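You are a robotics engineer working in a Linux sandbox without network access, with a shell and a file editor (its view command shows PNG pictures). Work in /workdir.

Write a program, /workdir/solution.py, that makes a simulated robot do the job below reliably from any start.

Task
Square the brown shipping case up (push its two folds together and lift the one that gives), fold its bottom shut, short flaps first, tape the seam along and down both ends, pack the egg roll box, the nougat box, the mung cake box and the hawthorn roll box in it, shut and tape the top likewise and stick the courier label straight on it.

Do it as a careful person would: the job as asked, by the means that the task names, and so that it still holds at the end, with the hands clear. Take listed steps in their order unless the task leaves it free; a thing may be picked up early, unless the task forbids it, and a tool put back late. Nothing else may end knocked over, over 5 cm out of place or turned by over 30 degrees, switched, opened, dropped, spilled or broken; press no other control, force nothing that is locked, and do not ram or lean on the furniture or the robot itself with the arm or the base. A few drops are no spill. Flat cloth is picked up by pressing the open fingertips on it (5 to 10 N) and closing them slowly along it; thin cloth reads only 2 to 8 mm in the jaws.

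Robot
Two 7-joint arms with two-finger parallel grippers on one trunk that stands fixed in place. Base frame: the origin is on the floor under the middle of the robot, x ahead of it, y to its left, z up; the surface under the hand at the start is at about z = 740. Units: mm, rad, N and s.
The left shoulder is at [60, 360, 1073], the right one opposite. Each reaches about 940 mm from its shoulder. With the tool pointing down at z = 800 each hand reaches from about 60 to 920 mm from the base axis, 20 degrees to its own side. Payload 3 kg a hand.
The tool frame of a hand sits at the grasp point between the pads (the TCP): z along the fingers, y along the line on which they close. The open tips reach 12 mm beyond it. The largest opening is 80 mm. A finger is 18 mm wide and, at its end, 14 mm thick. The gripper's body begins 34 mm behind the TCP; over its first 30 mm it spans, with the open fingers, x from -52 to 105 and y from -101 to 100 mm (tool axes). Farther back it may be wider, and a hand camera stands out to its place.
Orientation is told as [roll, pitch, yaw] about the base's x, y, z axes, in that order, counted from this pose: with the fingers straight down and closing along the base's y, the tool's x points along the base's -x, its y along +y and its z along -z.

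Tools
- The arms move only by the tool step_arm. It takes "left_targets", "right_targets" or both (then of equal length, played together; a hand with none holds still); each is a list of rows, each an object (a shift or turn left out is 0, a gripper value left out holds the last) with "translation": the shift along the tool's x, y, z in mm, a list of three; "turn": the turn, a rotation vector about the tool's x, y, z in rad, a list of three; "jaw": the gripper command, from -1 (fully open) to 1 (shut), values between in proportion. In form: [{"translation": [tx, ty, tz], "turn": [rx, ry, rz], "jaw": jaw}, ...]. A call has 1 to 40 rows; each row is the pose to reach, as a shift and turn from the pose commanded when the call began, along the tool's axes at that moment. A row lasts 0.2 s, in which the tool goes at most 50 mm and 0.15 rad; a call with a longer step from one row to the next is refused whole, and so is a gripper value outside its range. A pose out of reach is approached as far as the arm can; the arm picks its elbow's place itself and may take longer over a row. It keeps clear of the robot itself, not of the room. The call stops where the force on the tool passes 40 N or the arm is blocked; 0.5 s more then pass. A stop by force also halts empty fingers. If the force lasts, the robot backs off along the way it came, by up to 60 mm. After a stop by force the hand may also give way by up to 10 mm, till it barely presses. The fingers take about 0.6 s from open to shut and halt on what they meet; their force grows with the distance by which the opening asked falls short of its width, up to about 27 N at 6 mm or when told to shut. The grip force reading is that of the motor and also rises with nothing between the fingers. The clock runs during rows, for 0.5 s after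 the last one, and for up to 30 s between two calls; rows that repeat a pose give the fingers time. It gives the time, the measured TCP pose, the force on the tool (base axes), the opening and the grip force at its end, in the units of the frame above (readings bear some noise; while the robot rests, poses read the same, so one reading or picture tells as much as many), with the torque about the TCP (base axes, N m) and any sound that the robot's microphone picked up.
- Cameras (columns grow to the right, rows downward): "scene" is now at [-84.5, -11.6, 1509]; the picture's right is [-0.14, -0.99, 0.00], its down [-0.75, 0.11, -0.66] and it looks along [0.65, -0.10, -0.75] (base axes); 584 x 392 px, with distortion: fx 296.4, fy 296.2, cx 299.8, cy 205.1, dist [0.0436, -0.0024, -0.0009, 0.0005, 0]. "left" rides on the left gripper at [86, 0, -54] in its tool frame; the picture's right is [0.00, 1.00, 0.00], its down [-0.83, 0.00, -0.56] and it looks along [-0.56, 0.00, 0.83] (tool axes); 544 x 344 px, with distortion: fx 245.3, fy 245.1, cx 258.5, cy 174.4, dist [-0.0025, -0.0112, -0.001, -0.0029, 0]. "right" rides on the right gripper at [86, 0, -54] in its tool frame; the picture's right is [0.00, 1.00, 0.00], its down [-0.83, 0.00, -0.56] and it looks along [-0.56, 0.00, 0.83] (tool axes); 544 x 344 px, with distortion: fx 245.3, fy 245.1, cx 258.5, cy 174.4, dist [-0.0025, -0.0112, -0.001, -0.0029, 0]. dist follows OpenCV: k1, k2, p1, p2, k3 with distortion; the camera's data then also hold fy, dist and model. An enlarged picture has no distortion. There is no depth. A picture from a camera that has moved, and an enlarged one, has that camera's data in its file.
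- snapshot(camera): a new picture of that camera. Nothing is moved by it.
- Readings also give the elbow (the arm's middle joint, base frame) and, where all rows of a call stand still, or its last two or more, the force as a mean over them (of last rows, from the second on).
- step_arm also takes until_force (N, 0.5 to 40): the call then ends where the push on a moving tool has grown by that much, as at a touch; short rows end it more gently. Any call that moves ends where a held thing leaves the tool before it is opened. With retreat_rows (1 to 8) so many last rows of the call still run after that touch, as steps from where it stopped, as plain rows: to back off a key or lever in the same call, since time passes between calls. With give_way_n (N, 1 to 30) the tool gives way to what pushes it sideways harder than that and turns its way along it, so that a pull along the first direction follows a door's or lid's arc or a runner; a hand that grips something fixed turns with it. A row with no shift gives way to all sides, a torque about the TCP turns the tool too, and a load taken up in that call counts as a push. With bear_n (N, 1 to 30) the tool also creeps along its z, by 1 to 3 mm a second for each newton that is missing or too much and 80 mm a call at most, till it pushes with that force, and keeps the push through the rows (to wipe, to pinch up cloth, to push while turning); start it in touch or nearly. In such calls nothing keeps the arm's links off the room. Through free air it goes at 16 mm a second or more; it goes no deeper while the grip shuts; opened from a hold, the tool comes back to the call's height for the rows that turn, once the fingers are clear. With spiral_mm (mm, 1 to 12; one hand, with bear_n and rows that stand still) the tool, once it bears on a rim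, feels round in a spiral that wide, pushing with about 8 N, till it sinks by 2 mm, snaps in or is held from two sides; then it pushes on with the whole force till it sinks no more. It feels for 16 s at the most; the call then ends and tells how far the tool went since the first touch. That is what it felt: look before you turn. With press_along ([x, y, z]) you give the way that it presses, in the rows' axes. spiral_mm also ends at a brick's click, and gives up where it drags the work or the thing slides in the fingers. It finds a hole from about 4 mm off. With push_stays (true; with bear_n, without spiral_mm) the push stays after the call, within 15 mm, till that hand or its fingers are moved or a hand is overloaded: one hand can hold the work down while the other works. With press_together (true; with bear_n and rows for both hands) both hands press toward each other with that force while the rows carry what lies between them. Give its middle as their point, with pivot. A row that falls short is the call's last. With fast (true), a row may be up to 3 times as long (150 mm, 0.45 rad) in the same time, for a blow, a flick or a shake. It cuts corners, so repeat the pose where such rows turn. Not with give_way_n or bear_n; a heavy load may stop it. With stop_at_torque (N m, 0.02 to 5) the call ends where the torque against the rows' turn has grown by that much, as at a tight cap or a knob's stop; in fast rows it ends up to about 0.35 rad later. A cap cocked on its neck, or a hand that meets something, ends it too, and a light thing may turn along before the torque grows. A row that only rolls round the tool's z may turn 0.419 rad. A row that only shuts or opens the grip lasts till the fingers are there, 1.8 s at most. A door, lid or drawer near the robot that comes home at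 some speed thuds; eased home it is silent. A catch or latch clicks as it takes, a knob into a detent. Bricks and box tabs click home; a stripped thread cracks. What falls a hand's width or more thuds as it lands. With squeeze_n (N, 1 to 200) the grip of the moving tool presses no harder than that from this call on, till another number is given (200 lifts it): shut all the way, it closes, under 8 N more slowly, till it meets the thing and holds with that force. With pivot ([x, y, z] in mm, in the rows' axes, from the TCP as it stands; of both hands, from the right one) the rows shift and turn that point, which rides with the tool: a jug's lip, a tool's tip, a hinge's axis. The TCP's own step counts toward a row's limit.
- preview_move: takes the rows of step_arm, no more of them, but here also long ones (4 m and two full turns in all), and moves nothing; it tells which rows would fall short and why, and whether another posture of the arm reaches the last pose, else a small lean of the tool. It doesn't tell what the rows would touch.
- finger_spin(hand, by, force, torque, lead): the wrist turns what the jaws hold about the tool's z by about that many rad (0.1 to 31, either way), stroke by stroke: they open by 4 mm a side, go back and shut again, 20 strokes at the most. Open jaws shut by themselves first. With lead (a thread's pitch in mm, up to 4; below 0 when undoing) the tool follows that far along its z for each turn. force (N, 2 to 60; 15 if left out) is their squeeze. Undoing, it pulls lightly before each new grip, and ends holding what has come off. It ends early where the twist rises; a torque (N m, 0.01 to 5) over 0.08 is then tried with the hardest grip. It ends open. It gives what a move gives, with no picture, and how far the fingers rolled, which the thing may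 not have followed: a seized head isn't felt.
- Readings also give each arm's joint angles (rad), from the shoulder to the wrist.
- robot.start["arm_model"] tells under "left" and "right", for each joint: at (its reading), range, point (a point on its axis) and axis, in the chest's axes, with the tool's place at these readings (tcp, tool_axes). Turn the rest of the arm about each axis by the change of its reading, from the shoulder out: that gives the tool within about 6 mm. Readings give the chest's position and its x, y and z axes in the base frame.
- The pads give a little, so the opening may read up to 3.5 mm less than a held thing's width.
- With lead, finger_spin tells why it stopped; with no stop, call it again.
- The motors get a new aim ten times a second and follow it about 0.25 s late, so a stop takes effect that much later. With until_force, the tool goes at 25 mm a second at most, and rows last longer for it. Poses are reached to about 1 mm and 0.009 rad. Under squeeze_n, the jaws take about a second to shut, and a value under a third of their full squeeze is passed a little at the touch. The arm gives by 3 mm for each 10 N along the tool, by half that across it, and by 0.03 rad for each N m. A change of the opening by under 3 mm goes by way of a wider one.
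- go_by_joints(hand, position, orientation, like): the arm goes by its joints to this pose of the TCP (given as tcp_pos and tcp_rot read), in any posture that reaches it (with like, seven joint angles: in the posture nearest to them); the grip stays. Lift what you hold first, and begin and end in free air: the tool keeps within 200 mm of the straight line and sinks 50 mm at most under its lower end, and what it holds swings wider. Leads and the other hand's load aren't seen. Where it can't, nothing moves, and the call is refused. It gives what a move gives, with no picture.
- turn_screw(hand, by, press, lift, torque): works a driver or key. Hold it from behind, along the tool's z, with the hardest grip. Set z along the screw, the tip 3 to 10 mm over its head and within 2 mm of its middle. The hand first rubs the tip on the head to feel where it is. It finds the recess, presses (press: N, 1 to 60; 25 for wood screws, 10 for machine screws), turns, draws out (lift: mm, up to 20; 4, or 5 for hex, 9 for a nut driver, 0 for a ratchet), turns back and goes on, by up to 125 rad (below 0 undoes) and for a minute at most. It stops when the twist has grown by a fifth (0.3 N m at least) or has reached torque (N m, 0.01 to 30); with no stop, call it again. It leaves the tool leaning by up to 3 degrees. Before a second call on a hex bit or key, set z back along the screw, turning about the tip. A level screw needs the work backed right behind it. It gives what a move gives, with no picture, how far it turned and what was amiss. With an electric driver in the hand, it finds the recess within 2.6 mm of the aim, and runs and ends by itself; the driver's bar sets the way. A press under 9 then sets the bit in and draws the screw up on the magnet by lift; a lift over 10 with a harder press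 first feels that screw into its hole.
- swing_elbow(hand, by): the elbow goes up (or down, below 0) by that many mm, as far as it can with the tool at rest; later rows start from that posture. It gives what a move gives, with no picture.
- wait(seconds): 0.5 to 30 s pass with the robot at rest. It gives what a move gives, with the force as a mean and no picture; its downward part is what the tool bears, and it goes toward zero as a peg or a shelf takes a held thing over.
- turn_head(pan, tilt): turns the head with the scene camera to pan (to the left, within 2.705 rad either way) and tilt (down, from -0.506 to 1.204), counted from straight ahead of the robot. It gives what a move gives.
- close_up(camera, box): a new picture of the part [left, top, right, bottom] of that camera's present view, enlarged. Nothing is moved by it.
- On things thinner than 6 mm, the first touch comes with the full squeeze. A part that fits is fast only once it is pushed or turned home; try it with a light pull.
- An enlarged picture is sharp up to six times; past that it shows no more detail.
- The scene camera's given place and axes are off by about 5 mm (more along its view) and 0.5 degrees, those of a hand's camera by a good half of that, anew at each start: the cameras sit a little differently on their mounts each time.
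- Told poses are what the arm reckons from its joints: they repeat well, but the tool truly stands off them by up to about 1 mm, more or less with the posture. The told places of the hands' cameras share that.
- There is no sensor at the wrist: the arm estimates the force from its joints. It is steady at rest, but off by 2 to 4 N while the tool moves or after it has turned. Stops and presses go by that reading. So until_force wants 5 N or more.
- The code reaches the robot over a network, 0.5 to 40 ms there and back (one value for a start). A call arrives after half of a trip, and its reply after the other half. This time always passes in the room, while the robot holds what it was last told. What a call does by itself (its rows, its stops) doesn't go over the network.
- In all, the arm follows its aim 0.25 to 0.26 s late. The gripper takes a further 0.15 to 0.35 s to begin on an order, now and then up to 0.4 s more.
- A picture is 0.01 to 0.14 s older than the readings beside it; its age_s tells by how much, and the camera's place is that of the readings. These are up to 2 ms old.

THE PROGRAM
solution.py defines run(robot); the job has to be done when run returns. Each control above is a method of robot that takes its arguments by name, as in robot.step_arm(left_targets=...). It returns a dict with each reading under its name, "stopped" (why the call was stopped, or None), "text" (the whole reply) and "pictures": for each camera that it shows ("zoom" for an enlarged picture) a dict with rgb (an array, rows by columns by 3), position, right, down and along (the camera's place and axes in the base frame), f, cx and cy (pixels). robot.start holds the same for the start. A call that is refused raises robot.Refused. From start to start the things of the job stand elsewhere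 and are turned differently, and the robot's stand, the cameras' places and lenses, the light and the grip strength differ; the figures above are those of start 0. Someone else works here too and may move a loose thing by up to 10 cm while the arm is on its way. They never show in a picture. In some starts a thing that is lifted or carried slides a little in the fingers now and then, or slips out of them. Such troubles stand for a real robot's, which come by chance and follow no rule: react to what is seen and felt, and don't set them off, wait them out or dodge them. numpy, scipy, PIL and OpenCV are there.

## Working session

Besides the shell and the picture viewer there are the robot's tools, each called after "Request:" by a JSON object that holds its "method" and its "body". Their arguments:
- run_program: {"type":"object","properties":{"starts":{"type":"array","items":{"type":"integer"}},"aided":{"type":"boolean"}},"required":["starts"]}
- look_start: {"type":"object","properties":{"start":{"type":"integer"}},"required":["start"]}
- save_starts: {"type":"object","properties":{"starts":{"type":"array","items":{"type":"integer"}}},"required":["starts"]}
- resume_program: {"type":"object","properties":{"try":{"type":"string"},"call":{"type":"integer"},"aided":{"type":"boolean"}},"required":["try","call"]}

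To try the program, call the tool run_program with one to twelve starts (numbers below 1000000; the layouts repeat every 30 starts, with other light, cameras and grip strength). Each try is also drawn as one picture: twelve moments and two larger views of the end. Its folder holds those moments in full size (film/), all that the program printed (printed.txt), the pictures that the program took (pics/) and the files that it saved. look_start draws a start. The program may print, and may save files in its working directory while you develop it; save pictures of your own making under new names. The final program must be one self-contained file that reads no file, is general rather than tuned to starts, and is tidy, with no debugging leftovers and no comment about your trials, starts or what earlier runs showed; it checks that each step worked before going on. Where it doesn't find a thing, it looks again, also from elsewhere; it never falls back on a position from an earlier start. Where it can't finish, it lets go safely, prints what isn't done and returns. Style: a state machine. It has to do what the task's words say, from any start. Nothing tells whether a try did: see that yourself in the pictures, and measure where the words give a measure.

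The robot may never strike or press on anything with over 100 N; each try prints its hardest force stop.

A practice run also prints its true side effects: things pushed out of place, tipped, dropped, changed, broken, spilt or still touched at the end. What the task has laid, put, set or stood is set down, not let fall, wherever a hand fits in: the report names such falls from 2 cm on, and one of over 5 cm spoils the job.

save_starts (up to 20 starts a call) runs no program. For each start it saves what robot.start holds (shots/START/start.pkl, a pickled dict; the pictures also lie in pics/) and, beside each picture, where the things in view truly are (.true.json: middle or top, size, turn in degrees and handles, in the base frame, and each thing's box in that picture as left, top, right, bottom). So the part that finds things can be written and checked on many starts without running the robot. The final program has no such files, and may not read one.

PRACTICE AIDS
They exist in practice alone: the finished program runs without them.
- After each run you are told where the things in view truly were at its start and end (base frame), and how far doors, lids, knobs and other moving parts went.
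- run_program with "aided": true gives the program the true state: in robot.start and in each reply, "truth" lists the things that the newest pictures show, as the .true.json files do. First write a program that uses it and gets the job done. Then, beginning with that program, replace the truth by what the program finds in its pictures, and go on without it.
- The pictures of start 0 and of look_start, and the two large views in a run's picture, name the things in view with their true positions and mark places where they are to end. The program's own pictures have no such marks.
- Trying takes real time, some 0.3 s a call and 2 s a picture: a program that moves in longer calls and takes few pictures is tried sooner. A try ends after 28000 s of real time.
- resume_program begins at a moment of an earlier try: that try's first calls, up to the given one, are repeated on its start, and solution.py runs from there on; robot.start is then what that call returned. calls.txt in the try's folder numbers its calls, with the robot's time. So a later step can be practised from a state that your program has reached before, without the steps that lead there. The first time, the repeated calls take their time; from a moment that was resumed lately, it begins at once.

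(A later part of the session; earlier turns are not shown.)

```bash
cd /workdir; cat src/e_job.py
```

```text
# ---------------------------------------------------------------- the job

class Job:
    """The state machine. Each state looks, does one step, checks it and returns the name of the next state."""

    # For each state: what it achieves, and the state to go on from after a setback.
    STATES = {
        "begin": ("taking the hands aside", "begin"),
        "clear_gun": ("laying the tape gun aside", "clear_gun"),
        "lay_out": ("laying the flat case out", "lay_out"),
        "square": ("squaring the case", "lay_out"),
        "stand": ("standing the case bottom up", "stand"),
        "shut_bottom": ("folding the bottom shut", "shut_bottom"),
        "tape_bottom": ("taping the bottom", "shut_bottom"),
        "turn_over": ("turning the case upright", "turn_over"),
        "open_top": ("opening the top", "open_top"),
        "pack": ("packing the boxes", "pack"),
        "shut_top": ("folding the top shut", "shut_top"),
        "tape_top": ("taping the top", "shut_top"),
        "label": ("sticking the label on", "label"),
        "return_gun": ("putting the tape gun back", "return_gun"),
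    }
    TRIES = 6

    def __init__(self, robot):
        self.arms = Arms(robot)
        self.eyes = Eyes(self.arms)
        self.setbacks = Counter()
        self.put_down = None  # how to be rid of what the hands hold
        self.gun_home = None
        self.first_hold = None  # how the gun's handle lay in the fingers when they shut on it
        self.after_gun = "lay_out"
        self.case = None
        self.packed = []

    def run(self, state="begin"):
        while state:
            try:
                state = getattr(self, state)()
            except Setback as setback:
                state = self.recover(state, setback)

    def recover(self, state, setback):
        """Frees the hands and tells the state to go on from."""
        doing, again = self.STATES[state]
        print(f"Setback while {doing}: {setback}.")
        self.let_go()
        self.setbacks[again] += 1
        if self.setbacks[again] < self.TRIES:
            if state.startswith("tape"):
                self.after_gun, again = again, "clear_gun"
            return again
        steps = list(self.STATES)
        left = [self.STATES[step][0] for step in steps[steps.index(state):]]
        print("Not done:", ", ".join(left if state == "return_gun" else left[:-1]) + ".")
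        return "return_gun" if self.gun_home and state != "return_gun" else None

    def let_go(self):
        """Sets down what is held, draws each hand back along its fingers and takes it aside."""
        arms = self.arms
        put_down, self.put_down = self.put_down, None
        if put_down:
            with suppress(Setback):
                put_down()
        for hand in reversed(HANDS):
            p, axes = arms.aim[hand]
            if p[2] < 1020:
                with suppress(Setback):
                    arms.move(step=15, **{hand: [(p - 25 * axes[:, 2], None), (p - 70 * axes[:, 2] + 60 * UP, None)]})
            try:
                arms.rest(hand)
            except Setback:
                with suppress(Setback):
                    arms.swing(hand, (arms.REST[hand][0], FINGERS_DOWN), arms.REST[hand][1])

    def begin(self):
        self.arms.call("turn_head", pan=-0.15, tilt=0.85)
        self.arms.rest(*HANDS)
        return "clear_gun"

    def close_in(self, hand, thing, hover, heights, look):
        """Lowers a hand towards a thing, looking at each height; tells where it lies, or None if it is no longer there."""
        for height in heights:
            self.arms.travel(**{hand: hover(thing, height)})
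            seen = look(thing)
            if not seen or height == heights[-1] and not seen.is_at(thing, 8, 6):
                return None
            thing = seen
        return thing

    # ------------------------------------------------------------ the gun

    def clear_gun(self):
        """Lays the gun aside, where the hands will not meet it."""
        gun = need(self.eyes.gun(), "the gun is not to be seen")
        if gun.face < 0 or not gun.is_at(GUN_SPOT, 25, 12):
            self.pick_gun()
            self.put_gun(GUN_SPOT)
        return self.after_gun

    def return_gun(self):
        self.pick_gun()
        self.put_gun(self.gun_home)
        need(need(self.eyes.gun(), "the gun is not to be seen").is_at(self.gun_home, 25, 12), "the gun is not in its place")
        return None

    def pick_gun(self):
        """Lifts the gun just off the table and tells where it lay."""
        arms = self.arms
        for _ in range(self.TRIES):
            gun = need(self.eyes.gun(), "the gun is not to be seen")
            if gun.face < 0 or abs(gun.angle) > 100:
                self.right_gun(gun)
                continue
            arms.travel(right=gun_grip(gun, 220) + (60,))
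            gun = self.close_in("right", gun, gun_grip, (130, 70), self.eyes.gun)
            if gun:
                self.gun_home = self.gun_home or gun
                arms.move(right=gun_grip(gun, 45))
                if not arms.move(right=gun_grip(gun), step=5, hold=1, feel=12) and 18 < arms.grip("right", 0) < 26:
                    self.first_hold = self.eyes.handle()
                    self.put_down = lambda: self.put_gun(gun)
                    with suppress(Setback):
                        arms.move(right=gun_grip(gun, 20), step=5)
                        if max(abs(self.gun_slide())) < 5:
                            return gun
                    arms.move(right=gun_grip(gun), step=4, feel=10)
                    self.put_down = None
                arms.grip("right", 60)
            arms.rest("right")
        raise Setback("the gun's handle is not in the fingers")

    def gun_slide(self):
        """How far the gun has turned and sunk in the fingers."""
        need(self.arms.gap("right") > 10, "the gun has slipped out of the fingers")
        now = self.eyes.handle()
        return np.zeros(2) if now is None or self.first_hold is None else np.clip(now - self.first_hold, -18, 18)

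    def put_gun(self, place):
        arms = self.arms
        if arms.gap("right") > 10:
            height = max(arms.aim["right"][0][2] - TABLE - GUN_GRIP[2], 30)
            arms.move(right=(at_height(arms.aim["right"][0], TABLE + GUN_GRIP[2] + height), None), step=10)
            arms.travel(right=gun_grip(place, height), pace=0.5)
            slide = self.gun_slide()
            arms.move(right=slid(gun_grip(place, 20), slide), step=25)
            arms.move(right=slid(gun_grip(place), slide), step=4, hold=2, feel=15)
        self.put_down = None
        arms.grip("right", 60)
        arms.move(right=arms.shifted("right", 100 * UP))
        arms.rest("right")

    def right_gun(self, gun):
        """Lifts a fallen gun by the end of its handle, so that it hangs, and lays it down face up."""
        arms = self.arms
        length = GUN_NOSE - GUN_TAIL - 18

        def raised(place, camera, angle, pitch=0.0, above=0.0):
            """Pose on the end of the handle, which is raised about the gun's nose."""
            p = place.point(GUN_NOSE - length * cos(angle) + GUN_GRIP[2] * sin(angle), place.face * GUN_GRIP[1],
                            length * sin(angle) + GUN_GRIP[2] * cos(angle) + above)
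            return p, tool_axes(leaning(-place.along, pitch), camera * place.along)

        self.eyes.from_above("right", gun.point(-70), 0, 330)
        gun = need(self.eyes.gun(gun), "the gun is no longer where it was seen")
        camera = 1 if gun.along @ heading(165) > 0 else -1
        arms.travel(right=[raised(gun, camera, 0, above=above) + (60,) for above in (220, 45)])
        need(not arms.move(right=raised(gun, camera, 0), step=5, hold=1, feel=12), "the way to the gun's handle is not free")
        self.put_down = lambda: (arms.move(right=(at_height(arms.aim["right"][0], TABLE + 40), None), step=5, feel=10),
                                 arms.grip("right", 60))
        need(18 < arms.grip("right", 0) < 26, "the gun's handle is not in the fingers")
        arms.move(right=[raised(gun, camera, angle) for angle in range(10, 81, 10)] + [raised(gun, camera, 85, above=45)], step=12)
        camera *= gun.face
        place = Place([500, -520], 80, face=1) if camera > 0 else Place(GUN_SPOT.middle, GUN_SPOT.angle, face=1)
        arms.travel(right=raised(place, camera, 85, above=45), pace=0.4)
        arms.move(right=[raised(place, camera, 75, 50, 40)]
                  + [raised(place, camera, angle, angle - 20) for angle in range(70, 19, -10)]
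                  + [raised(place, camera, 10)], step=10, twist=3)
        arms.move(right=raised(place, camera, 0), step=4, hold=2, feel=12)
        self.put_down = None
        arms.grip("right", 60)
        arms.move(right=arms.shifted("right", 100 * UP))
        arms.rest("right")

    # ------------------------------------------------------------ squaring

    def lay_out(self):
        """Brings the flat case to the middle of the table."""
        for _ in range(8):
            case = self.case = need(self.eyes.lying_case([2, 20, 45, 75] if self.setbacks["lay_out"] else [2]),
                                    "the flat case is not to be seen")
            blank = Place(case.point(75), case.angle)
            if case.slope > 8:
                return "square" if case.slope < 65 else "stand"
            if not blank.is_at(BLANK_SPOT, *((12, 3) if self.eyes.calibrated else (25, 8))):
                self.slide(blank)
            elif self.eyes.calibrated:
                return "square"
            else:
                self.eyes.calibrate(blank)
        raise Setback("the flat case does not stay where it is put")

    def slide(self, blank):
        arms = self.arms

        def over(place, height):
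            return place.point(height=height), tool_axes(-UP, -place.across), 80

        arms.travel(right=[over(blank, 220), over(blank, 40)], hold=2)
        if self.eyes.has_moved(self.case):
            arms.rest("right")
            return
        need(arms.move(right=over(blank, 16), step=2, feel=6), "the fingers did not meet the flat case")
        height = arms.aim["right"][0][2] - TABLE - 3
        arms.move(right=over(blank, height), step=2, hold=1)
        # Card turns under the fingers only while it slides, so the hand stirs as it turns.
        twist, shift = BLANK_SPOT.angle - blank.angle, BLANK_SPOT.middle - blank.middle
        loops = int(abs(twist) / 10 + 0.8)
        way = [Place(blank.middle + shift * k + 14 * (heading(360 * loops * k) - heading(0)), blank.angle + twist * k)
               for k in np.linspace(0, 1, 8 * loops + 2)]
        arms.move(right=[over(place, height) for place in way], step=14, hold=2)
        arms.move(right=over(BLANK_SPOT, 120), step=20)
        arms.rest("right")

    def square(self):
        """Opens the case and bends it past square, so that it stays open."""
        if self.case.slope <= 8:
            self.lift_fold(self.case, 8 + self.setbacks["lay_out"])
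        self.bend_over(self.case, 9 if self.case.slope <= 8 else self.case.slope - 6)
        self.arms.rest(*HANDS)
        need(need(self.eyes.lying_case([78]), "the case is not open").slope >= 65, "the case has sprung back")
        return "stand"

    def lift_fold(self, case, push):
        """Pushes the two folds together, each by push mm, and lifts the right one."""
        arms, right = self.arms, case.along

        def stop(angle, squeeze):
            tilt = np.interp(angle, [24, 45], [4, 21])
            axes = tool_axes(leaning(-right, tilt), right)
            height = 18 * sin(tilt) + np.interp(angle, [12, 24, 45], [2.4, 3.4, 4.0])
            return case.point(squeeze + np.interp(angle, [20, 45], [0, 3]) - FOLD, 0, height) - axes @ [8, 0, 12], axes

        def lift(angle, squeeze):
            axes = tool_axes(leaning(right, -5), -right)
            fold = case.point(HINGE, 0, CARD) + 150 * spoke(case, angle) + CARD * spoke(case, angle - 90)
            return fold - squeeze * right - axes @ [8, 0, np.interp(angle, [2, 30], [9, 4])], axes

        def squeezing(steps, step):
            arms.move(left=[stop(a, s) for a, s in steps], right=[lift(a, s) for a, s in steps], hold=2, step=step)

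        beside = {"left": stop(2, -10), "right": lift(2, -10)}
        arms.travel(**{hand: [(p + 200 * UP, axes, 40), (p + 60 * UP, axes)] for hand, (p, axes) in beside.items()})
        need(not self.eyes.has_moved(case), "the case has moved")
        arms.move(**beside, step=20, hold=2)
        squeezing([(2, 3)] + [(angle, push) for angle in (2, 4, 6, 8, 11)], 3)
        squeezing([(15, 5), (20, 3), (25, 2), (30, 1)], 5)
        if (arms.force("right") - arms.force("left")) @ right / 2 > 18:
            squeezing([(20, 1), (10, 3), (2, 2), (2, -10)], 5)
            raise Setback("the fold did not give")
        squeezing([(35, 1), (40, 1), (45, 1)], 5)
        back = [(40, 1), (30, 0), (20, 0), (15, -4), (15, -15)]
        arms.move(left=[stop(a, 0) for a, _ in back], right=[lift(a, s) for a, s in back], step=8, hold=2)
        arms.move(left=arms.shifted("left", 25 * UP - 4 * right), right=arms.shifted("right", 60 * UP, 80))

    def bend_over(self, case, first):
        """Leads the lifted fold up and over from the slope first, while the left hand braces the other end."""
        arms, right = self.arms, case.along
        # The case is let slide to the right meanwhile, which makes room for the left wrist.
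        slide = np.clip(case.middle[1] + 272, 0, 60)

        def shift(angle):
            return np.interp(angle, [max(20, first), 85], [0, slide])

        def brace(angle, press, give=0.0):
            axes = tool_axes(leaning(-right, np.interp(angle, [20, 90], [6, 58])), right)
            wall = case.point(shift(angle) + give - FOLD, 0, CARD) + 22 * spoke(case, angle)
            return wall + (CARD - press) * spoke(case, angle + 90) - axes @ [8, 0, 12], axes, 40

        def cradle(angle, squeeze, lower):
            axes = tool_axes(-spoke(case, 83), -case.across)
            fold = case.point(HINGE + shift(angle) + np.interp(angle, [0, 90, 180], [0, CARD, 0]), 0, CARD) + 150 * spoke(case, angle)
            p = fold - (squeeze + 0.5) * right - (4.7 + lower) * UP - axes @ [0, -40, 12]
            upright = tool_axes(-spoke(case, np.interp(angle, [100, 125], [83, 91])), -case.across)
            return p + (axes - upright) @ [0, 47, 12], upright, 80

        # The inner finger presses the top wall down a little, which brings the fold to the outer finger's pad.
        p, axes, _ = cradle(first, -12, 5)
        if case.slope > 8:
            arms.travel(left=(brace(first, -20)[0] + 170 * UP - 60 * right, *brace(first, -20)[1:]), right=(p + 170 * UP, axes, 80))
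        arms.move(right=[(p + 70 * UP, axes), (p + 25 * UP, axes)], left=[brace(first, -20), brace(first, -10)])
        arms.move(right=(p, axes), left=brace(first, 2.5), step=6, hold=1)
        steps = [(first, 3), (first + 5, 4), (first + 11, 3)] + [(a, 1) for a in range(25, 91, 5) if a > first + 13]
< truncated lines 296-455 >
....fold_long_flaps(case, min(far, 35), min(near, 35), far < 25)
        self.case = need(self.eyes.held_case(case), "the flaps are not down")

    def fold_short_flaps(self, case, first, last):
        arms = self.arms
        arms.travel(**{hand: [(case.point(SIDE[hand] * 150, SIDE[hand] * 60, case.rim + 170), at_short(case, hand, 0, 1)[1]),
                              at_short(case, hand, first, 1, 14, 60)] for hand in HANDS})
        arms.move(**{hand: [at_short(case, hand, first, 1, 10)] + [at_short(case, hand, a, 1) for a in np.linspace(first, last, 13)]
                     for hand in HANDS}, step=9, hold=2)
        arms.move(**{hand: [at_short(case, hand, a, 1) for a in (105, 90, 75, 60, 45)] + [at_short(case, hand, 45, 1, above=70)]
                     for hand in HANDS}, step=15)
        arms.move(right=arms.shifted("right", 120 * case.across + 20 * UP))

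    def hold_short_flaps(self, case):
        """The flaps spring back too far for one hand to span them, so the right hand brings its flap down first."""
        arms = self.arms

        def on_own_flap(angle, above=0.0):
            return hold_top(case, "right", 55 * cos(angle) - SHORT_FLAP_DROP + above, HALF_LONG - 55 * sin(angle) - 14, 50, gap=0)

        def on_both_flaps(angle, above=0.0):
            return hold_top(case, "left", 60 * cos(angle) - SHORT_FLAP_DROP + above, 60 * sin(angle) - 58, -58, tilt=0)

        self.elbow_out(case, left=(case.point(-20, -130, case.rim + 150), *on_both_flaps(50)[1:]))
        arms.travel(right=[on_own_flap(45, 90), on_own_flap(45, 15)])
        arms.move(right=[on_own_flap(angle) for angle in (45, 60, 75, 94)], step=8, hold=1)
        arms.travel(left=[on_both_flaps(45, 60), on_both_flaps(45, 12)])
        arms.move(left=[on_both_flaps(angle) for angle in (45, 60, 75, 95)], step=6, hold=2)

    def elbow_out(self, case, **other):
        """Gives the right arm the posture in which it works on the far side of the case."""
        aside = [520, -420, 1090], tool_axes(-UP, case.across)
        self.arms.travel(right=aside, **other)
        need(self.arms.swing("right", aside, [-1.0, 0.5, 1.2, 2.2, -0.5, 1.2, -2.0]), "the right elbow does not go out")

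    def fold_long_flaps(self, case, far, near, holding):
        """The right hand folds the far flap, the left one the near flap, and then turns to hold both."""
        arms = self.arms
        if holding:
            arms.move(right=arms.shifted("right", 110 * UP + 6 * case.across), step=25)
        else:
            self.elbow_out(case, left=(case.point(45, -170, case.rim + 170), fold_long(case, "left", near)[1]))
        arms.move(right=[fold_long(case, "right", far, 15, 70), fold_long(case, "right", far, 10)], step=25)
        arms.move(right=[fold_long(case, "right", a) for a in np.linspace(far, 88, 12)] + [fold_long(case, "right", 90, -4)],
                  step=8, hold=2)
        need(np.linalg.norm(arms.force("right")) < 20, "the far flap does not go down")
        rise = [arms.shifted("left", 115 * UP - 28 * case.across, 80)] if holding else []
        arms.move(left=rise + [fold_long(case, "left", near, 15, 70), fold_long(case, "left", near, 10)], step=25)
        arms.move(left=[fold_long(case, "left", a) for a in np.linspace(near, 88, 12)], step=8)
        arms.move(left=[hold_top(case, "left", 0, 47 * cos(yaw) - 2, 47 * sin(yaw) - 21, yaw) for yaw in (0, 13, 26)], twist=4)
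        arms.move(left=arms.shifted("left", -4 * UP), step=2, hold=2)
        arms.move(right=[arms.shifted("right", 30 * UP + 20 * case.across), arms.shifted("right", 120 * UP + 130 * case.across)],
                  step=20)
        arms.rest("right")

    # ------------------------------------------------------------ taping

    def tape_bottom(self):
        self.tape(self.case)
        return "turn_over"

    def tape_top(self):
        self.tape(self.case)
        return "label"

    def tape(self, case):
        """Fetches the gun, lays the tape, puts the gun down again and looks at the seam."""
        arms = self.arms
        gun = self.pick_gun()
        level = tool_axes(-UP, -case.across)
        halfway = [650, -300, 1080], level
        waiting = gun_pose(case, -165, 1100 - TABLE - case.rim - ROLLER_REACH, 0)

        def take_back():
            if arms.gap("right") < 10:
                return
            arms.move(right=(at_height(arms.aim["right"][0], max(arms.aim["right"][0][2], 1090)), None), step=15)
            self.left_off(case)
            arms.travel(right=[gun_pose(case, 0, 80, 0), waiting, (None, level), halfway, gun_grip(GUN_SPOT, 250)], pace=0.6)
            self.put_gun(GUN_SPOT)

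        arms.move(right=gun_grip(gun, 250), step=20)
        arms.travel(right=halfway, pace=0.6)
        # With its elbow out, the right arm clears the left one.
        arms.swing("right", halfway, [-0.92, 0.27, 1.11, 1.88, -0.26, 1.16, 0.81])
        arms.call("swing_elbow", hand="right", by=-88)
        need(arms.reading["right_elbow"][1] < -500, "the right elbow does not go out")
        self.put_down = take_back
        arms.travel(right=[(waiting[0], None), waiting], pace=0.6)
        slide = self.gun_slide()
        need(max(abs(slide)) < 13, "the gun has slid too far in the fingers")
        self.lay_tape(case, slide)
        take_back()
        need("snap" in arms.sounds, "the tape was not cut")
        case = need(self.eyes.standing_case(case.rim, [SHUT], case), "the flaps have not stayed shut")
        need(self.eyes.seam_is_taped(case), "the tape does not cover the seam")
        for hand in HANDS:
            need(self.eyes.end_is_taped(case, hand), f"the tape does not run down the {hand} end")

    def left_off(self, case):
        arms = self.arms
        if arms.aim["left"][0][2] < 1020:
            arms.move(left=[arms.shifted("left", 60 * UP), arms.shifted("left", 100 * UP - 120 * case.across)], step=20)
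            arms.rest("left")

    def lay_tape(self, case, slide):
        """Runs the gun up one end, along the seam and down the other end, feeling for each face, and cuts the tape."""
        arms = self.arms
        reach = ROLLER_REACH

        def roll(*places, step=5):
            """Takes the roller through places and tells the force on the gun at the last one."""
            arms.move(right=[slid(gun_pose(case, *place, reach), slide) for place in places], step=step, twist=4.5, hold=3)
            return arms.force("right")

        def hold(height):
            return hold_top(case, "left", height, 10, -62, tilt=32)

        roll((-155, -TAPE_LEG, 6), (-137, -TAPE_LEG, 6), step=20)
        arms.sounds.clear()
        for wall in np.arange(-130, -106, 1.5):
            roll((wall, -TAPE_LEG, 6))
            if "rip" in arms.sounds:
                arms.sounds.clear()
                roll((wall + 3, -TAPE_LEG, 6), (wall + 3, -2, 6), step=2)
                break
        if "rip" not in arms.sounds:
            roll((-155, -TAPE_LEG / 2, 6))
            raise Setback("the tape did not take")
        edge = wall + 7
        free = roll((wall + 2, 8, 6), (wall + 4, 15, 8), (edge + 6, 18, 10), (edge + 14, 17, 10), step=4)
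        for top in np.arange(15, -2, -1.0):
            if (roll((edge + 14, top, 10)) - free) @ UP > 8:
                break
        reach += top - 10
        roll((-45, 10, 10))
        # The tape now holds the flaps down; the left hand makes way for the gun and steadies the case.
        arms.move(left=[arms.shifted("left", 18 * UP), hold(15), hold(4)], step=15)
        arms.move(left=hold(-4), step=2, hold=3)
        end = edge + 223
        roll((end - 5, 10, 10))
        # The gun leans far over for this end, so that the push has little leverage to pry the fingers open.
        free = roll((end + 3, 10, 10), (end + 14, 9, 10), (end + 19, 4, 20), (end + 22, 0, 76), (end + 22, -14, 76), step=8)
        gap = arms.gap("right")
        arms.sounds.clear()
        for wall in np.arange(end + 19, end - 4, -1.5):
            push = (roll((wall, -14, 76)) - free) @ case.along
            if "rip" in arms.sounds or push > 10 or arms.gap("right") > gap + 0.7:
                break
        roll((wall - 1.5, -14, 76), (wall - 1.5, -TAPE_LEG, 76), step=4)
        arms.sounds.clear()
        for lean in (50, 44, 38, 32, 26, 20):
            roll((wall + 0.5 + max(0, 41 - lean) * 0.45, -TAPE_LEG, lean))
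            if "snap" in arms.sounds:
                break
        roll((160, -40, lean), (170, 40, 26), step=20)

    # ------------------------------------------------------------ packing

    def pack(self):
        """Packs the next box."""
        arms = self.arms
        case = self.case_at(CASE_SPOT, RIM_UPRIGHT, [SPREAD])
        name = next(name for name in BOXES if name not in self.packed)
        height, along, lean, beneath = BOXES[name]
        tip = turn(case.across, lean)
        axes = tip @ tool_axes(leaning(case.across, 15), -case.across)
        overhead = case.point(along, 0, 250), axes

        fallen_in = False
        if self.setbacks["pack"]:
            arms.travel(left=overhead + (62,))
            fallen_in = self.eyes.is_packed(name, case)
            arms.rest("left")
        if not fallen_in:
            box = self.pick_box(name)
            middle = case.point(along, 0, 10 + beneath + box.height / 2 * cos(lean) + box.width / 2 * abs(sin(lean)))
            p = middle + tip @ UP * (box.height / 2 - 2)
            arms.travel(left=(at_height(p, 990), axes))
            arms.move(left=(p + 60 * UP, axes), step=20)
            arms.move(left=(p, axes), step=5, hold=2, feel=10)
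            need(arms.gap("left") > 20, f"the {name} has slipped out")
            need(arms.aim["left"][0][2] < p[2] + 20, f"the {name} does not go in")
            self.put_down = None
            arms.grip("left", box.width + 8)
            arms.move(left=[(p + 50 * UP, axes), (at_height(p, 990), axes)], step=15)
            need(self.eyes.is_packed(name, case), f"the {name} is not to be seen in the case")
            arms.rest("left")
        self.packed.append(name)
        return "pack" if len(self.packed) < len(BOXES) else "shut_top"

    def pick_box(self, name):
        """Lifts a box and tells how it lay. One that lies too far for the usual grip is first set down nearer."""
        arms = self.arms

        def grip(place, above=0.0):
            return box_grip(place, above, fingers)

        def put(place):
            if arms.gap("left") > 20:
                arms.travel(left=[(at_height(arms.aim["left"][0], 980), None), grip(place, 200), grip(place, 30)])
                arms.move(left=grip(place, -2), step=4, feel=8)
            self.put_down = None
            arms.grip("left", 62)
            arms.move(left=arms.shifted("left", 80 * UP))

        for _ in range(self.TRIES):
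            box = need(self.eyes.box(name), f"the {name} is not to be seen")
            fingers = stretched_fingers(box)
            arms.travel(left=grip(box, 200) + (62,))
            box = self.close_in("left", box, grip, (110, 50), lambda near: self.eyes.box(name, near))
            if box:
                arms.move(left=grip(box, 25))
                if not arms.move(left=grip(box), step=5, hold=1, feel=10) and abs(arms.grip("left", 0) - box.width) < 6:
                    self.put_down = lambda: put(box)
                    arms.move(left=[grip(box, 20), grip(box, 200)], step=25)
                    if fingers is None:
                        return box
                    put(Place(BOX_SPOT.middle, box.angle, foot=0, height=box.height))
                arms.grip("left", 62)
            arms.rest("left")
        raise Setback(f"the {name} is not in the fingers")

    # ------------------------------------------------------------ the label

    def label(self):
        """Takes the case away from the feeder, lays the label along its far flap and presses it on."""
        case = self.case_at(LABEL_SPOT, RIM_UPRIGHT, [SHUT])
        if not (self.setbacks["label"] and self.eyes.stuck_label(case)):
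            self.pick_label()
            self.lay_label(self.eyes.standing_case(RIM_UPRIGHT, [SHUT], case, hands_free=False) or case)
        label = need(self.eyes.stuck_label(case), "the label is not on the case")
        self.press_label(label, case.rim + CARD / 2)
        label = need(self.eyes.stuck_label(case), "the label has not stayed on the case")
        case = need(self.eyes.standing_case(RIM_UPRIGHT, [SHUT], case), "the case is not to be seen")
        if abs(wrap(label.angle - case.angle, 180)) > 5:
            print("Not done: the label is on the case, but not straight.")
        return "return_gun"

    def pick_label(self):
        """Bends the label's free end up with the lower pad, shuts on it and peels the label off its feeder."""
        arms = self.arms
        label = need(self.eyes.label(), "the label is not to be seen")
        self.eyes.from_above("right", label.middle, label.angle, 290, 130)
        label = need(self.eyes.label(label), "the label is no longer where it was seen")
        label = need(self.close_in("right", label, lambda at, back: label_grip(at, 0, 46, -back, 8), (90, 35), self.eyes.label),
                     "the label is no longer where it was seen")
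        arms.move(right=label_grip(label, 0, 46, -15, 8))
        arms.move(right=label_grip(label, 0, 46, 14, 5), step=6, hold=1)
        arms.move(right=[label_grip(label, bend, 46) for bend in range(0, 61, 15)]
                  + [label_grip(label, 60, gap) for gap in (38, 30, 22, 14, 7, 0)], step=4, hold=5)
        arms.move(right=[arms.shifted("right", 25 * UP), arms.shifted("right", 140 * UP)], step=8)

    def lay_label(self, case):
        """Sets the label's hanging end on the flap, lowers the rest about it and draws the fingers off."""
        arms = self.arms
        arms.travel(right=[label_over(case, 62, 70), label_over(case, 62, 12)])
        arms.move(right=[label_over(case, slope, 1) for slope in (62, 52, 42, 32, 22, 12, 2)], step=4, hold=2)
        arms.grip("right", 10)
        arms.move(right=[label_over(case, 2, 2, 12), label_over(case, 2, 3, 38)], step=3)
        arms.move(right=label_over(case, 2, 60, 60), step=15)
        arms.rest("right")

    def press_label(self, label, top):
        """Dabs each third of the label, first down its middle, then along its edges."""
        arms = self.arms

        def dab(along, height, gap):
            return label.point(along, 0, top + 12 + height), tool_axes(-UP, label.along), gap

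        arms.travel(right=[dab(-30, 120, 0), dab(-30, 40, 0)])
        for gap, places in ((0, (-30, 0, 30)), (26, (30, 0, -30))):
            arms.move(right=dab(places[0], 6, gap), step=15, hold=4)
            arms.move(right=[dab(along, height, gap) for along in places for height in (6, 3, 1.5, 0, -1.5, -3, -4, -4, -4, 6)],
                      step=15)
        arms.move(right=dab(-30, 80, 26))
        arms.rest("right")


def run(robot):
    Job(robot).run()
```

```bash
cd /workdir; sed -n 290,460p src/e_job.py
```

```text
        p, axes, _ = cradle(first, -12, 5)
        if case.slope > 8:
            arms.travel(left=(brace(first, -20)[0] + 170 * UP - 60 * right, *brace(first, -20)[1:]), right=(p + 170 * UP, axes, 80))
        arms.move(right=[(p + 70 * UP, axes), (p + 25 * UP, axes)], left=[brace(first, -20), brace(first, -10)])
        arms.move(right=(p, axes), left=brace(first, 2.5), step=6, hold=1)
        steps = [(first, 3), (first + 5, 4), (first + 11, 3)] + [(a, 1) for a in range(25, 91, 5) if a > first + 13]
        arms.move(left=[brace(a, 3, np.interp(a, [9, 20, 60], [0, 2, 0])) for a, _ in steps],
                  right=[cradle(a, s, np.interp(a, [65, 85], [5, 7])) for a, s in steps], step=6, twist=3.5, hold=2)
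        arms.move(left=[arms.shifted("left", z * UP - d * right) for d, z in ((4, 0), (8, 0), (14, 0), (30, 8), (70, 150))], step=20)
        arms.move(right=[cradle(a, 0, 7 if a <= 120 else 5) for a in (*range(95, 131, 5), 133)], step=6, twist=3.5, hold=2)
        arms.move(right=[cradle(a, 0, np.interp(a, [100, 160], [-4, 4])) for a in range(130, 99, -5)], step=6, twist=3.5, hold=2)
        arms.move(right=[arms.shifted("right", 30 * right + 30 * UP), arms.shifted("right", 100 * right + 60 * UP)], step=10)

    # ------------------------------------------------------------ carrying the case between both hands

    def clamp(self, poses):
        """Closes both hands on the case's ends."""
        arms = self.arms
        along = unit(poses["right"][0] - poses["left"][0])
        idle = arms.force("right") - arms.force("left")
        arms.move(**poses, step=4, hold=3)
        need((arms.force("right") - arms.force("left") - idle) @ along / 2 > 5, "the case is not between the hands")
        self.put_down = self.lower_case

    def lower_case(self):
        arms = self.arms
        drop = min(arms.aim[hand][0][2] for hand in HANDS) - TABLE - 85
        arms.move(**{hand: arms.shifted(hand, -max(drop, 0) * UP) for hand in HANDS}, step=5, feel=8)

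    def release(self, place, *steps):
        """Takes both hands off the case's ends and away."""
        arms = self.arms
        self.put_down = None
        arms.move(**both(steps), step=10)
        arms.move(left=arms.shifted("left", 110 * UP - 30 * place.along),
                  right=arms.shifted("right", 70 * UP + 120 * place.across + 20 * place.along))
        arms.rest(*HANDS)

    def reach_ends(self, case, poses, go):
        """Brings both hands to poses beside the standing case's ends."""
        (left, *left_rest), (right, *right_rest) = poses["left"], poses["right"]
        go(left=[(left + 170 * UP - 40 * case.along, *left_rest), poses["left"]],
           right=[(right + 90 * UP + 130 * case.across + 25 * case.along, *right_rest), poses["right"]])

    def stand(self):
        """Stands the lying case bottom up."""
        arms = self.arms
        if self.setbacks["stand"] and self.eyes.standing_case(RIM_BOTTOM_UP, [OPEN], CASE_SPOT):
            return "shut_bottom"
        tube = need(self.eyes.lying_case([78, 60]), "the lying case is not to be seen")
        start = tube.point(75 * cos(tube.slope), 0, 78)
        low, high, end = start + 30 * UP, np.array([440, -200, 910.0]), CASE_SPOT.point(height=126)

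        def poses(middle, angle, roll, half=108):
            grip = turn(heading(angle), -roll) @ (35 * UP - 28 * heading(angle + 90))
            return clamp_poses(middle + grip, angle, roll - 45, 22, half)

        wide = 120 + 75 * abs(cos(tube.slope))
        arms.travel(**both([poses(start + 150 * UP, tube.angle, 0, wide + 35), poses(start, tube.angle, 0, wide)]))
        self.clamp(poses(start, tube.angle, 0))
        arms.move(**both([poses(low, tube.angle, 0)]
                         + [poses(low + (high - low) * min(1, roll / 45), -90, roll) for roll in range(15, 91, 15)]
                         + [poses(end + 20 * UP, CASE_SPOT.angle, 90)]), step=20, twist=6)
        arms.move(**poses(end, CASE_SPOT.angle, 90), step=6, hold=2)
        self.release(CASE_SPOT, *(poses(end, CASE_SPOT.angle, 90, half) for half in (118, 140)))
        need(self.eyes.standing_case(RIM_BOTTOM_UP, [OPEN], CASE_SPOT), "the case does not stand")
        return "shut_bottom"

    def turn_over(self):
        """Turns the case from bottom up to upright."""
        arms = self.arms
        if self.setbacks["turn_over"] and self.eyes.upright_case(CASE_SPOT):
            return "open_top"
        case = self.case_at(CASE_SPOT, RIM_BOTTOM_UP, [SHUT])
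        start, high, end = case.point(height=91), np.array([480, -160, 920.0]), CASE_SPOT.point(height=84.5)

        def poses(point, angle, roll, half=109):
            return clamp_poses(point, angle, roll, np.interp(roll, [-180, -135, -90, -45, 0], [-45, -30, 0, 20, 25]), half)

        self.reach_ends(case, poses(start, case.angle, -180, 135), arms.travel)
        self.clamp(poses(start, case.angle, -180))
        arms.move(**both([poses(start + 30 * UP, case.angle, -180)] + [poses(high, -100, roll) for roll in range(-165, 1, 15)]
                         + [poses(end + 40 * UP, CASE_SPOT.angle, 0), poses(end + 6 * UP, CASE_SPOT.angle, 0)]),
                  step=15, twist=5.5)
        arms.move(**poses(end, CASE_SPOT.angle, 0), step=3, hold=2)
        self.release(CASE_SPOT, poses(end, CASE_SPOT.angle, 0, 118), poses(end + 10 * UP, CASE_SPOT.angle, 0, 140))
        need(self.eyes.upright_case(CASE_SPOT), "the case does not stand upright")
        return "open_top"

    def case_at(self, spot, rim, flaps):
        """Finds the standing case and carries it to a spot unless it is there."""
        for _ in range(3):
            case = need(self.eyes.standing_case(rim, flaps, spot), "the case is not to be seen as it should be")
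            if case.is_at(spot, 13, 4.5):
                return case
            self.carry(case, spot)
        raise Setback("the case does not stay where it is put")

    def carry(self, case, spot):
        arms = self.arms
        height, aside, roll = (86, 0, 0) if case.rim == RIM_UPRIGHT else (154, 35, 45)
        wide = 135 + FLAP * sin(max(0, -min(case.flaps[2:])))

        def poses(place, lift, half=109):
            return clamp_poses(place.point(0, aside, height + lift), place.angle, roll, 25, half)

        self.reach_ends(case, poses(case, 0, wide), arms.move)
        self.clamp(poses(case, 0))
        arms.move(**both([poses(case, 8), poses(spot, 8)]), step=10, twist=3)
        arms.move(**poses(spot, -1), step=3, hold=2)
        self.release(spot, poses(spot, 0, 118), poses(spot, 10, wide + 5))

    # ------------------------------------------------------------ flaps

    def open_top(self):
        """Spreads the four top flaps, to let a hand in."""
        case = self.case_at(CASE_SPOT, RIM_UPRIGHT, [OPEN, (-44, -44, 0, 0), SPREAD] if self.setbacks["open_top"] else [OPEN])
        if max(case.flaps[:2]) > -36:
            self.spread_long_flaps(case, 90)
        self.spread_short_flaps(case)
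        flaps = need(self.eyes.standing_case(RIM_UPRIGHT, [SPREAD], case), "the flaps are not spread").flaps
        need(max(flaps - SPREAD) < 10, "the flaps are not spread")
        return "pack"

    def spread_long_flaps(self, case, angle):
        """Bends both long flaps outward at once, so that the case is not pushed away."""
        arms = self.arms
        arms.travel(**{hand: [(case.point(0, SIDE[hand] * 170, case.rim + 190), *spread_long(case, hand, 0)[1:]),
                              spread_long(case, hand, 0, 10, 70)] for hand in HANDS})
        arms.move(**{hand: [spread_long(case, hand, 0, 10)] + [spread_long(case, hand, -a) for a in np.linspace(0, angle, 10)]
                     for hand in HANDS}, step=8, hold=2)
        arms.move(**{hand: [spread_long(case, hand, -angle * share) for share in (0.8, 0.55, 0.35)]
                     + [spread_long(case, hand, -angle * 0.35, above=90)] for hand in HANDS}, step=15)

    def spread_short_flaps(self, case):
        arms = self.arms
        arms.travel(**{hand: [(case.point(SIDE[hand] * 100, SIDE[hand] * 110, case.rim + 150), None),
                              at_short(case, hand, 0, -1, 10, 60)] for hand in HANDS})
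        arms.move(**{hand: [at_short(case, hand, 0, -1, 10)] + [at_short(case, hand, -a, -1) for a in range(0, 66, 13)]
                     for hand in HANDS}, step=8, hold=2)
        arms.move(**{hand: [at_short(case, hand, -a, -1) for a in (45, 30, 18)] + [at_short(case, hand, -18, -1, above=70)]
                     for hand in HANDS}, step=15)
        arms.move(right=arms.shifted("right", 120 * case.across + 30 * UP))
        arms.rest(*HANDS)

    def shut_bottom(self):
        self.shut(RIM_BOTTOM_UP, OPEN, self.setbacks["shut_bottom"])
        return "tape_bottom"

    def shut_top(self):
        self.shut(RIM_UPRIGHT, SPREAD, self.setbacks["shut_top"])
        return "tape_top"

    def shut(self, rim, untouched, again):
        """Folds the short flaps, then the long ones, and leaves the left hand holding all of them down."""
        out = min(untouched[0], -33)
        half_done = [(out, out, *untouched[2:]), (out, out, 54, 54), (-10, out, 54, 54), (50, out, 65, 65), (50, 50, 65, 65), SHUT]
        case = self.case_at(CASE_SPOT, rim, [untouched] + (half_done if again else []))
        far, near, right, left = case.flaps
        if far < 25:
            if max(far, near) > -22:
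                self.spread_long_flaps(case, 65)
                far, near = min(far, -34), min(near, -34)
            self.fold_short_flaps(case, min(right, left, 30) - 2, 120 if rim == RIM_BOTTOM_UP else 110)
            self.hold_short_flaps(case)
        self.fold_long_flaps(case, min(far, 35), min(near, 35), far < 25)
        self.case = need(self.eyes.held_case(case), "the flaps are not down")

    def fold_short_flaps(self, case, first, last):
        arms = self.arms
        arms.travel(**{hand: [(case.point(SIDE[hand] * 150, SIDE[hand] * 60, case.rim + 170), at_short(case, hand, 0, 1)[1]),
```

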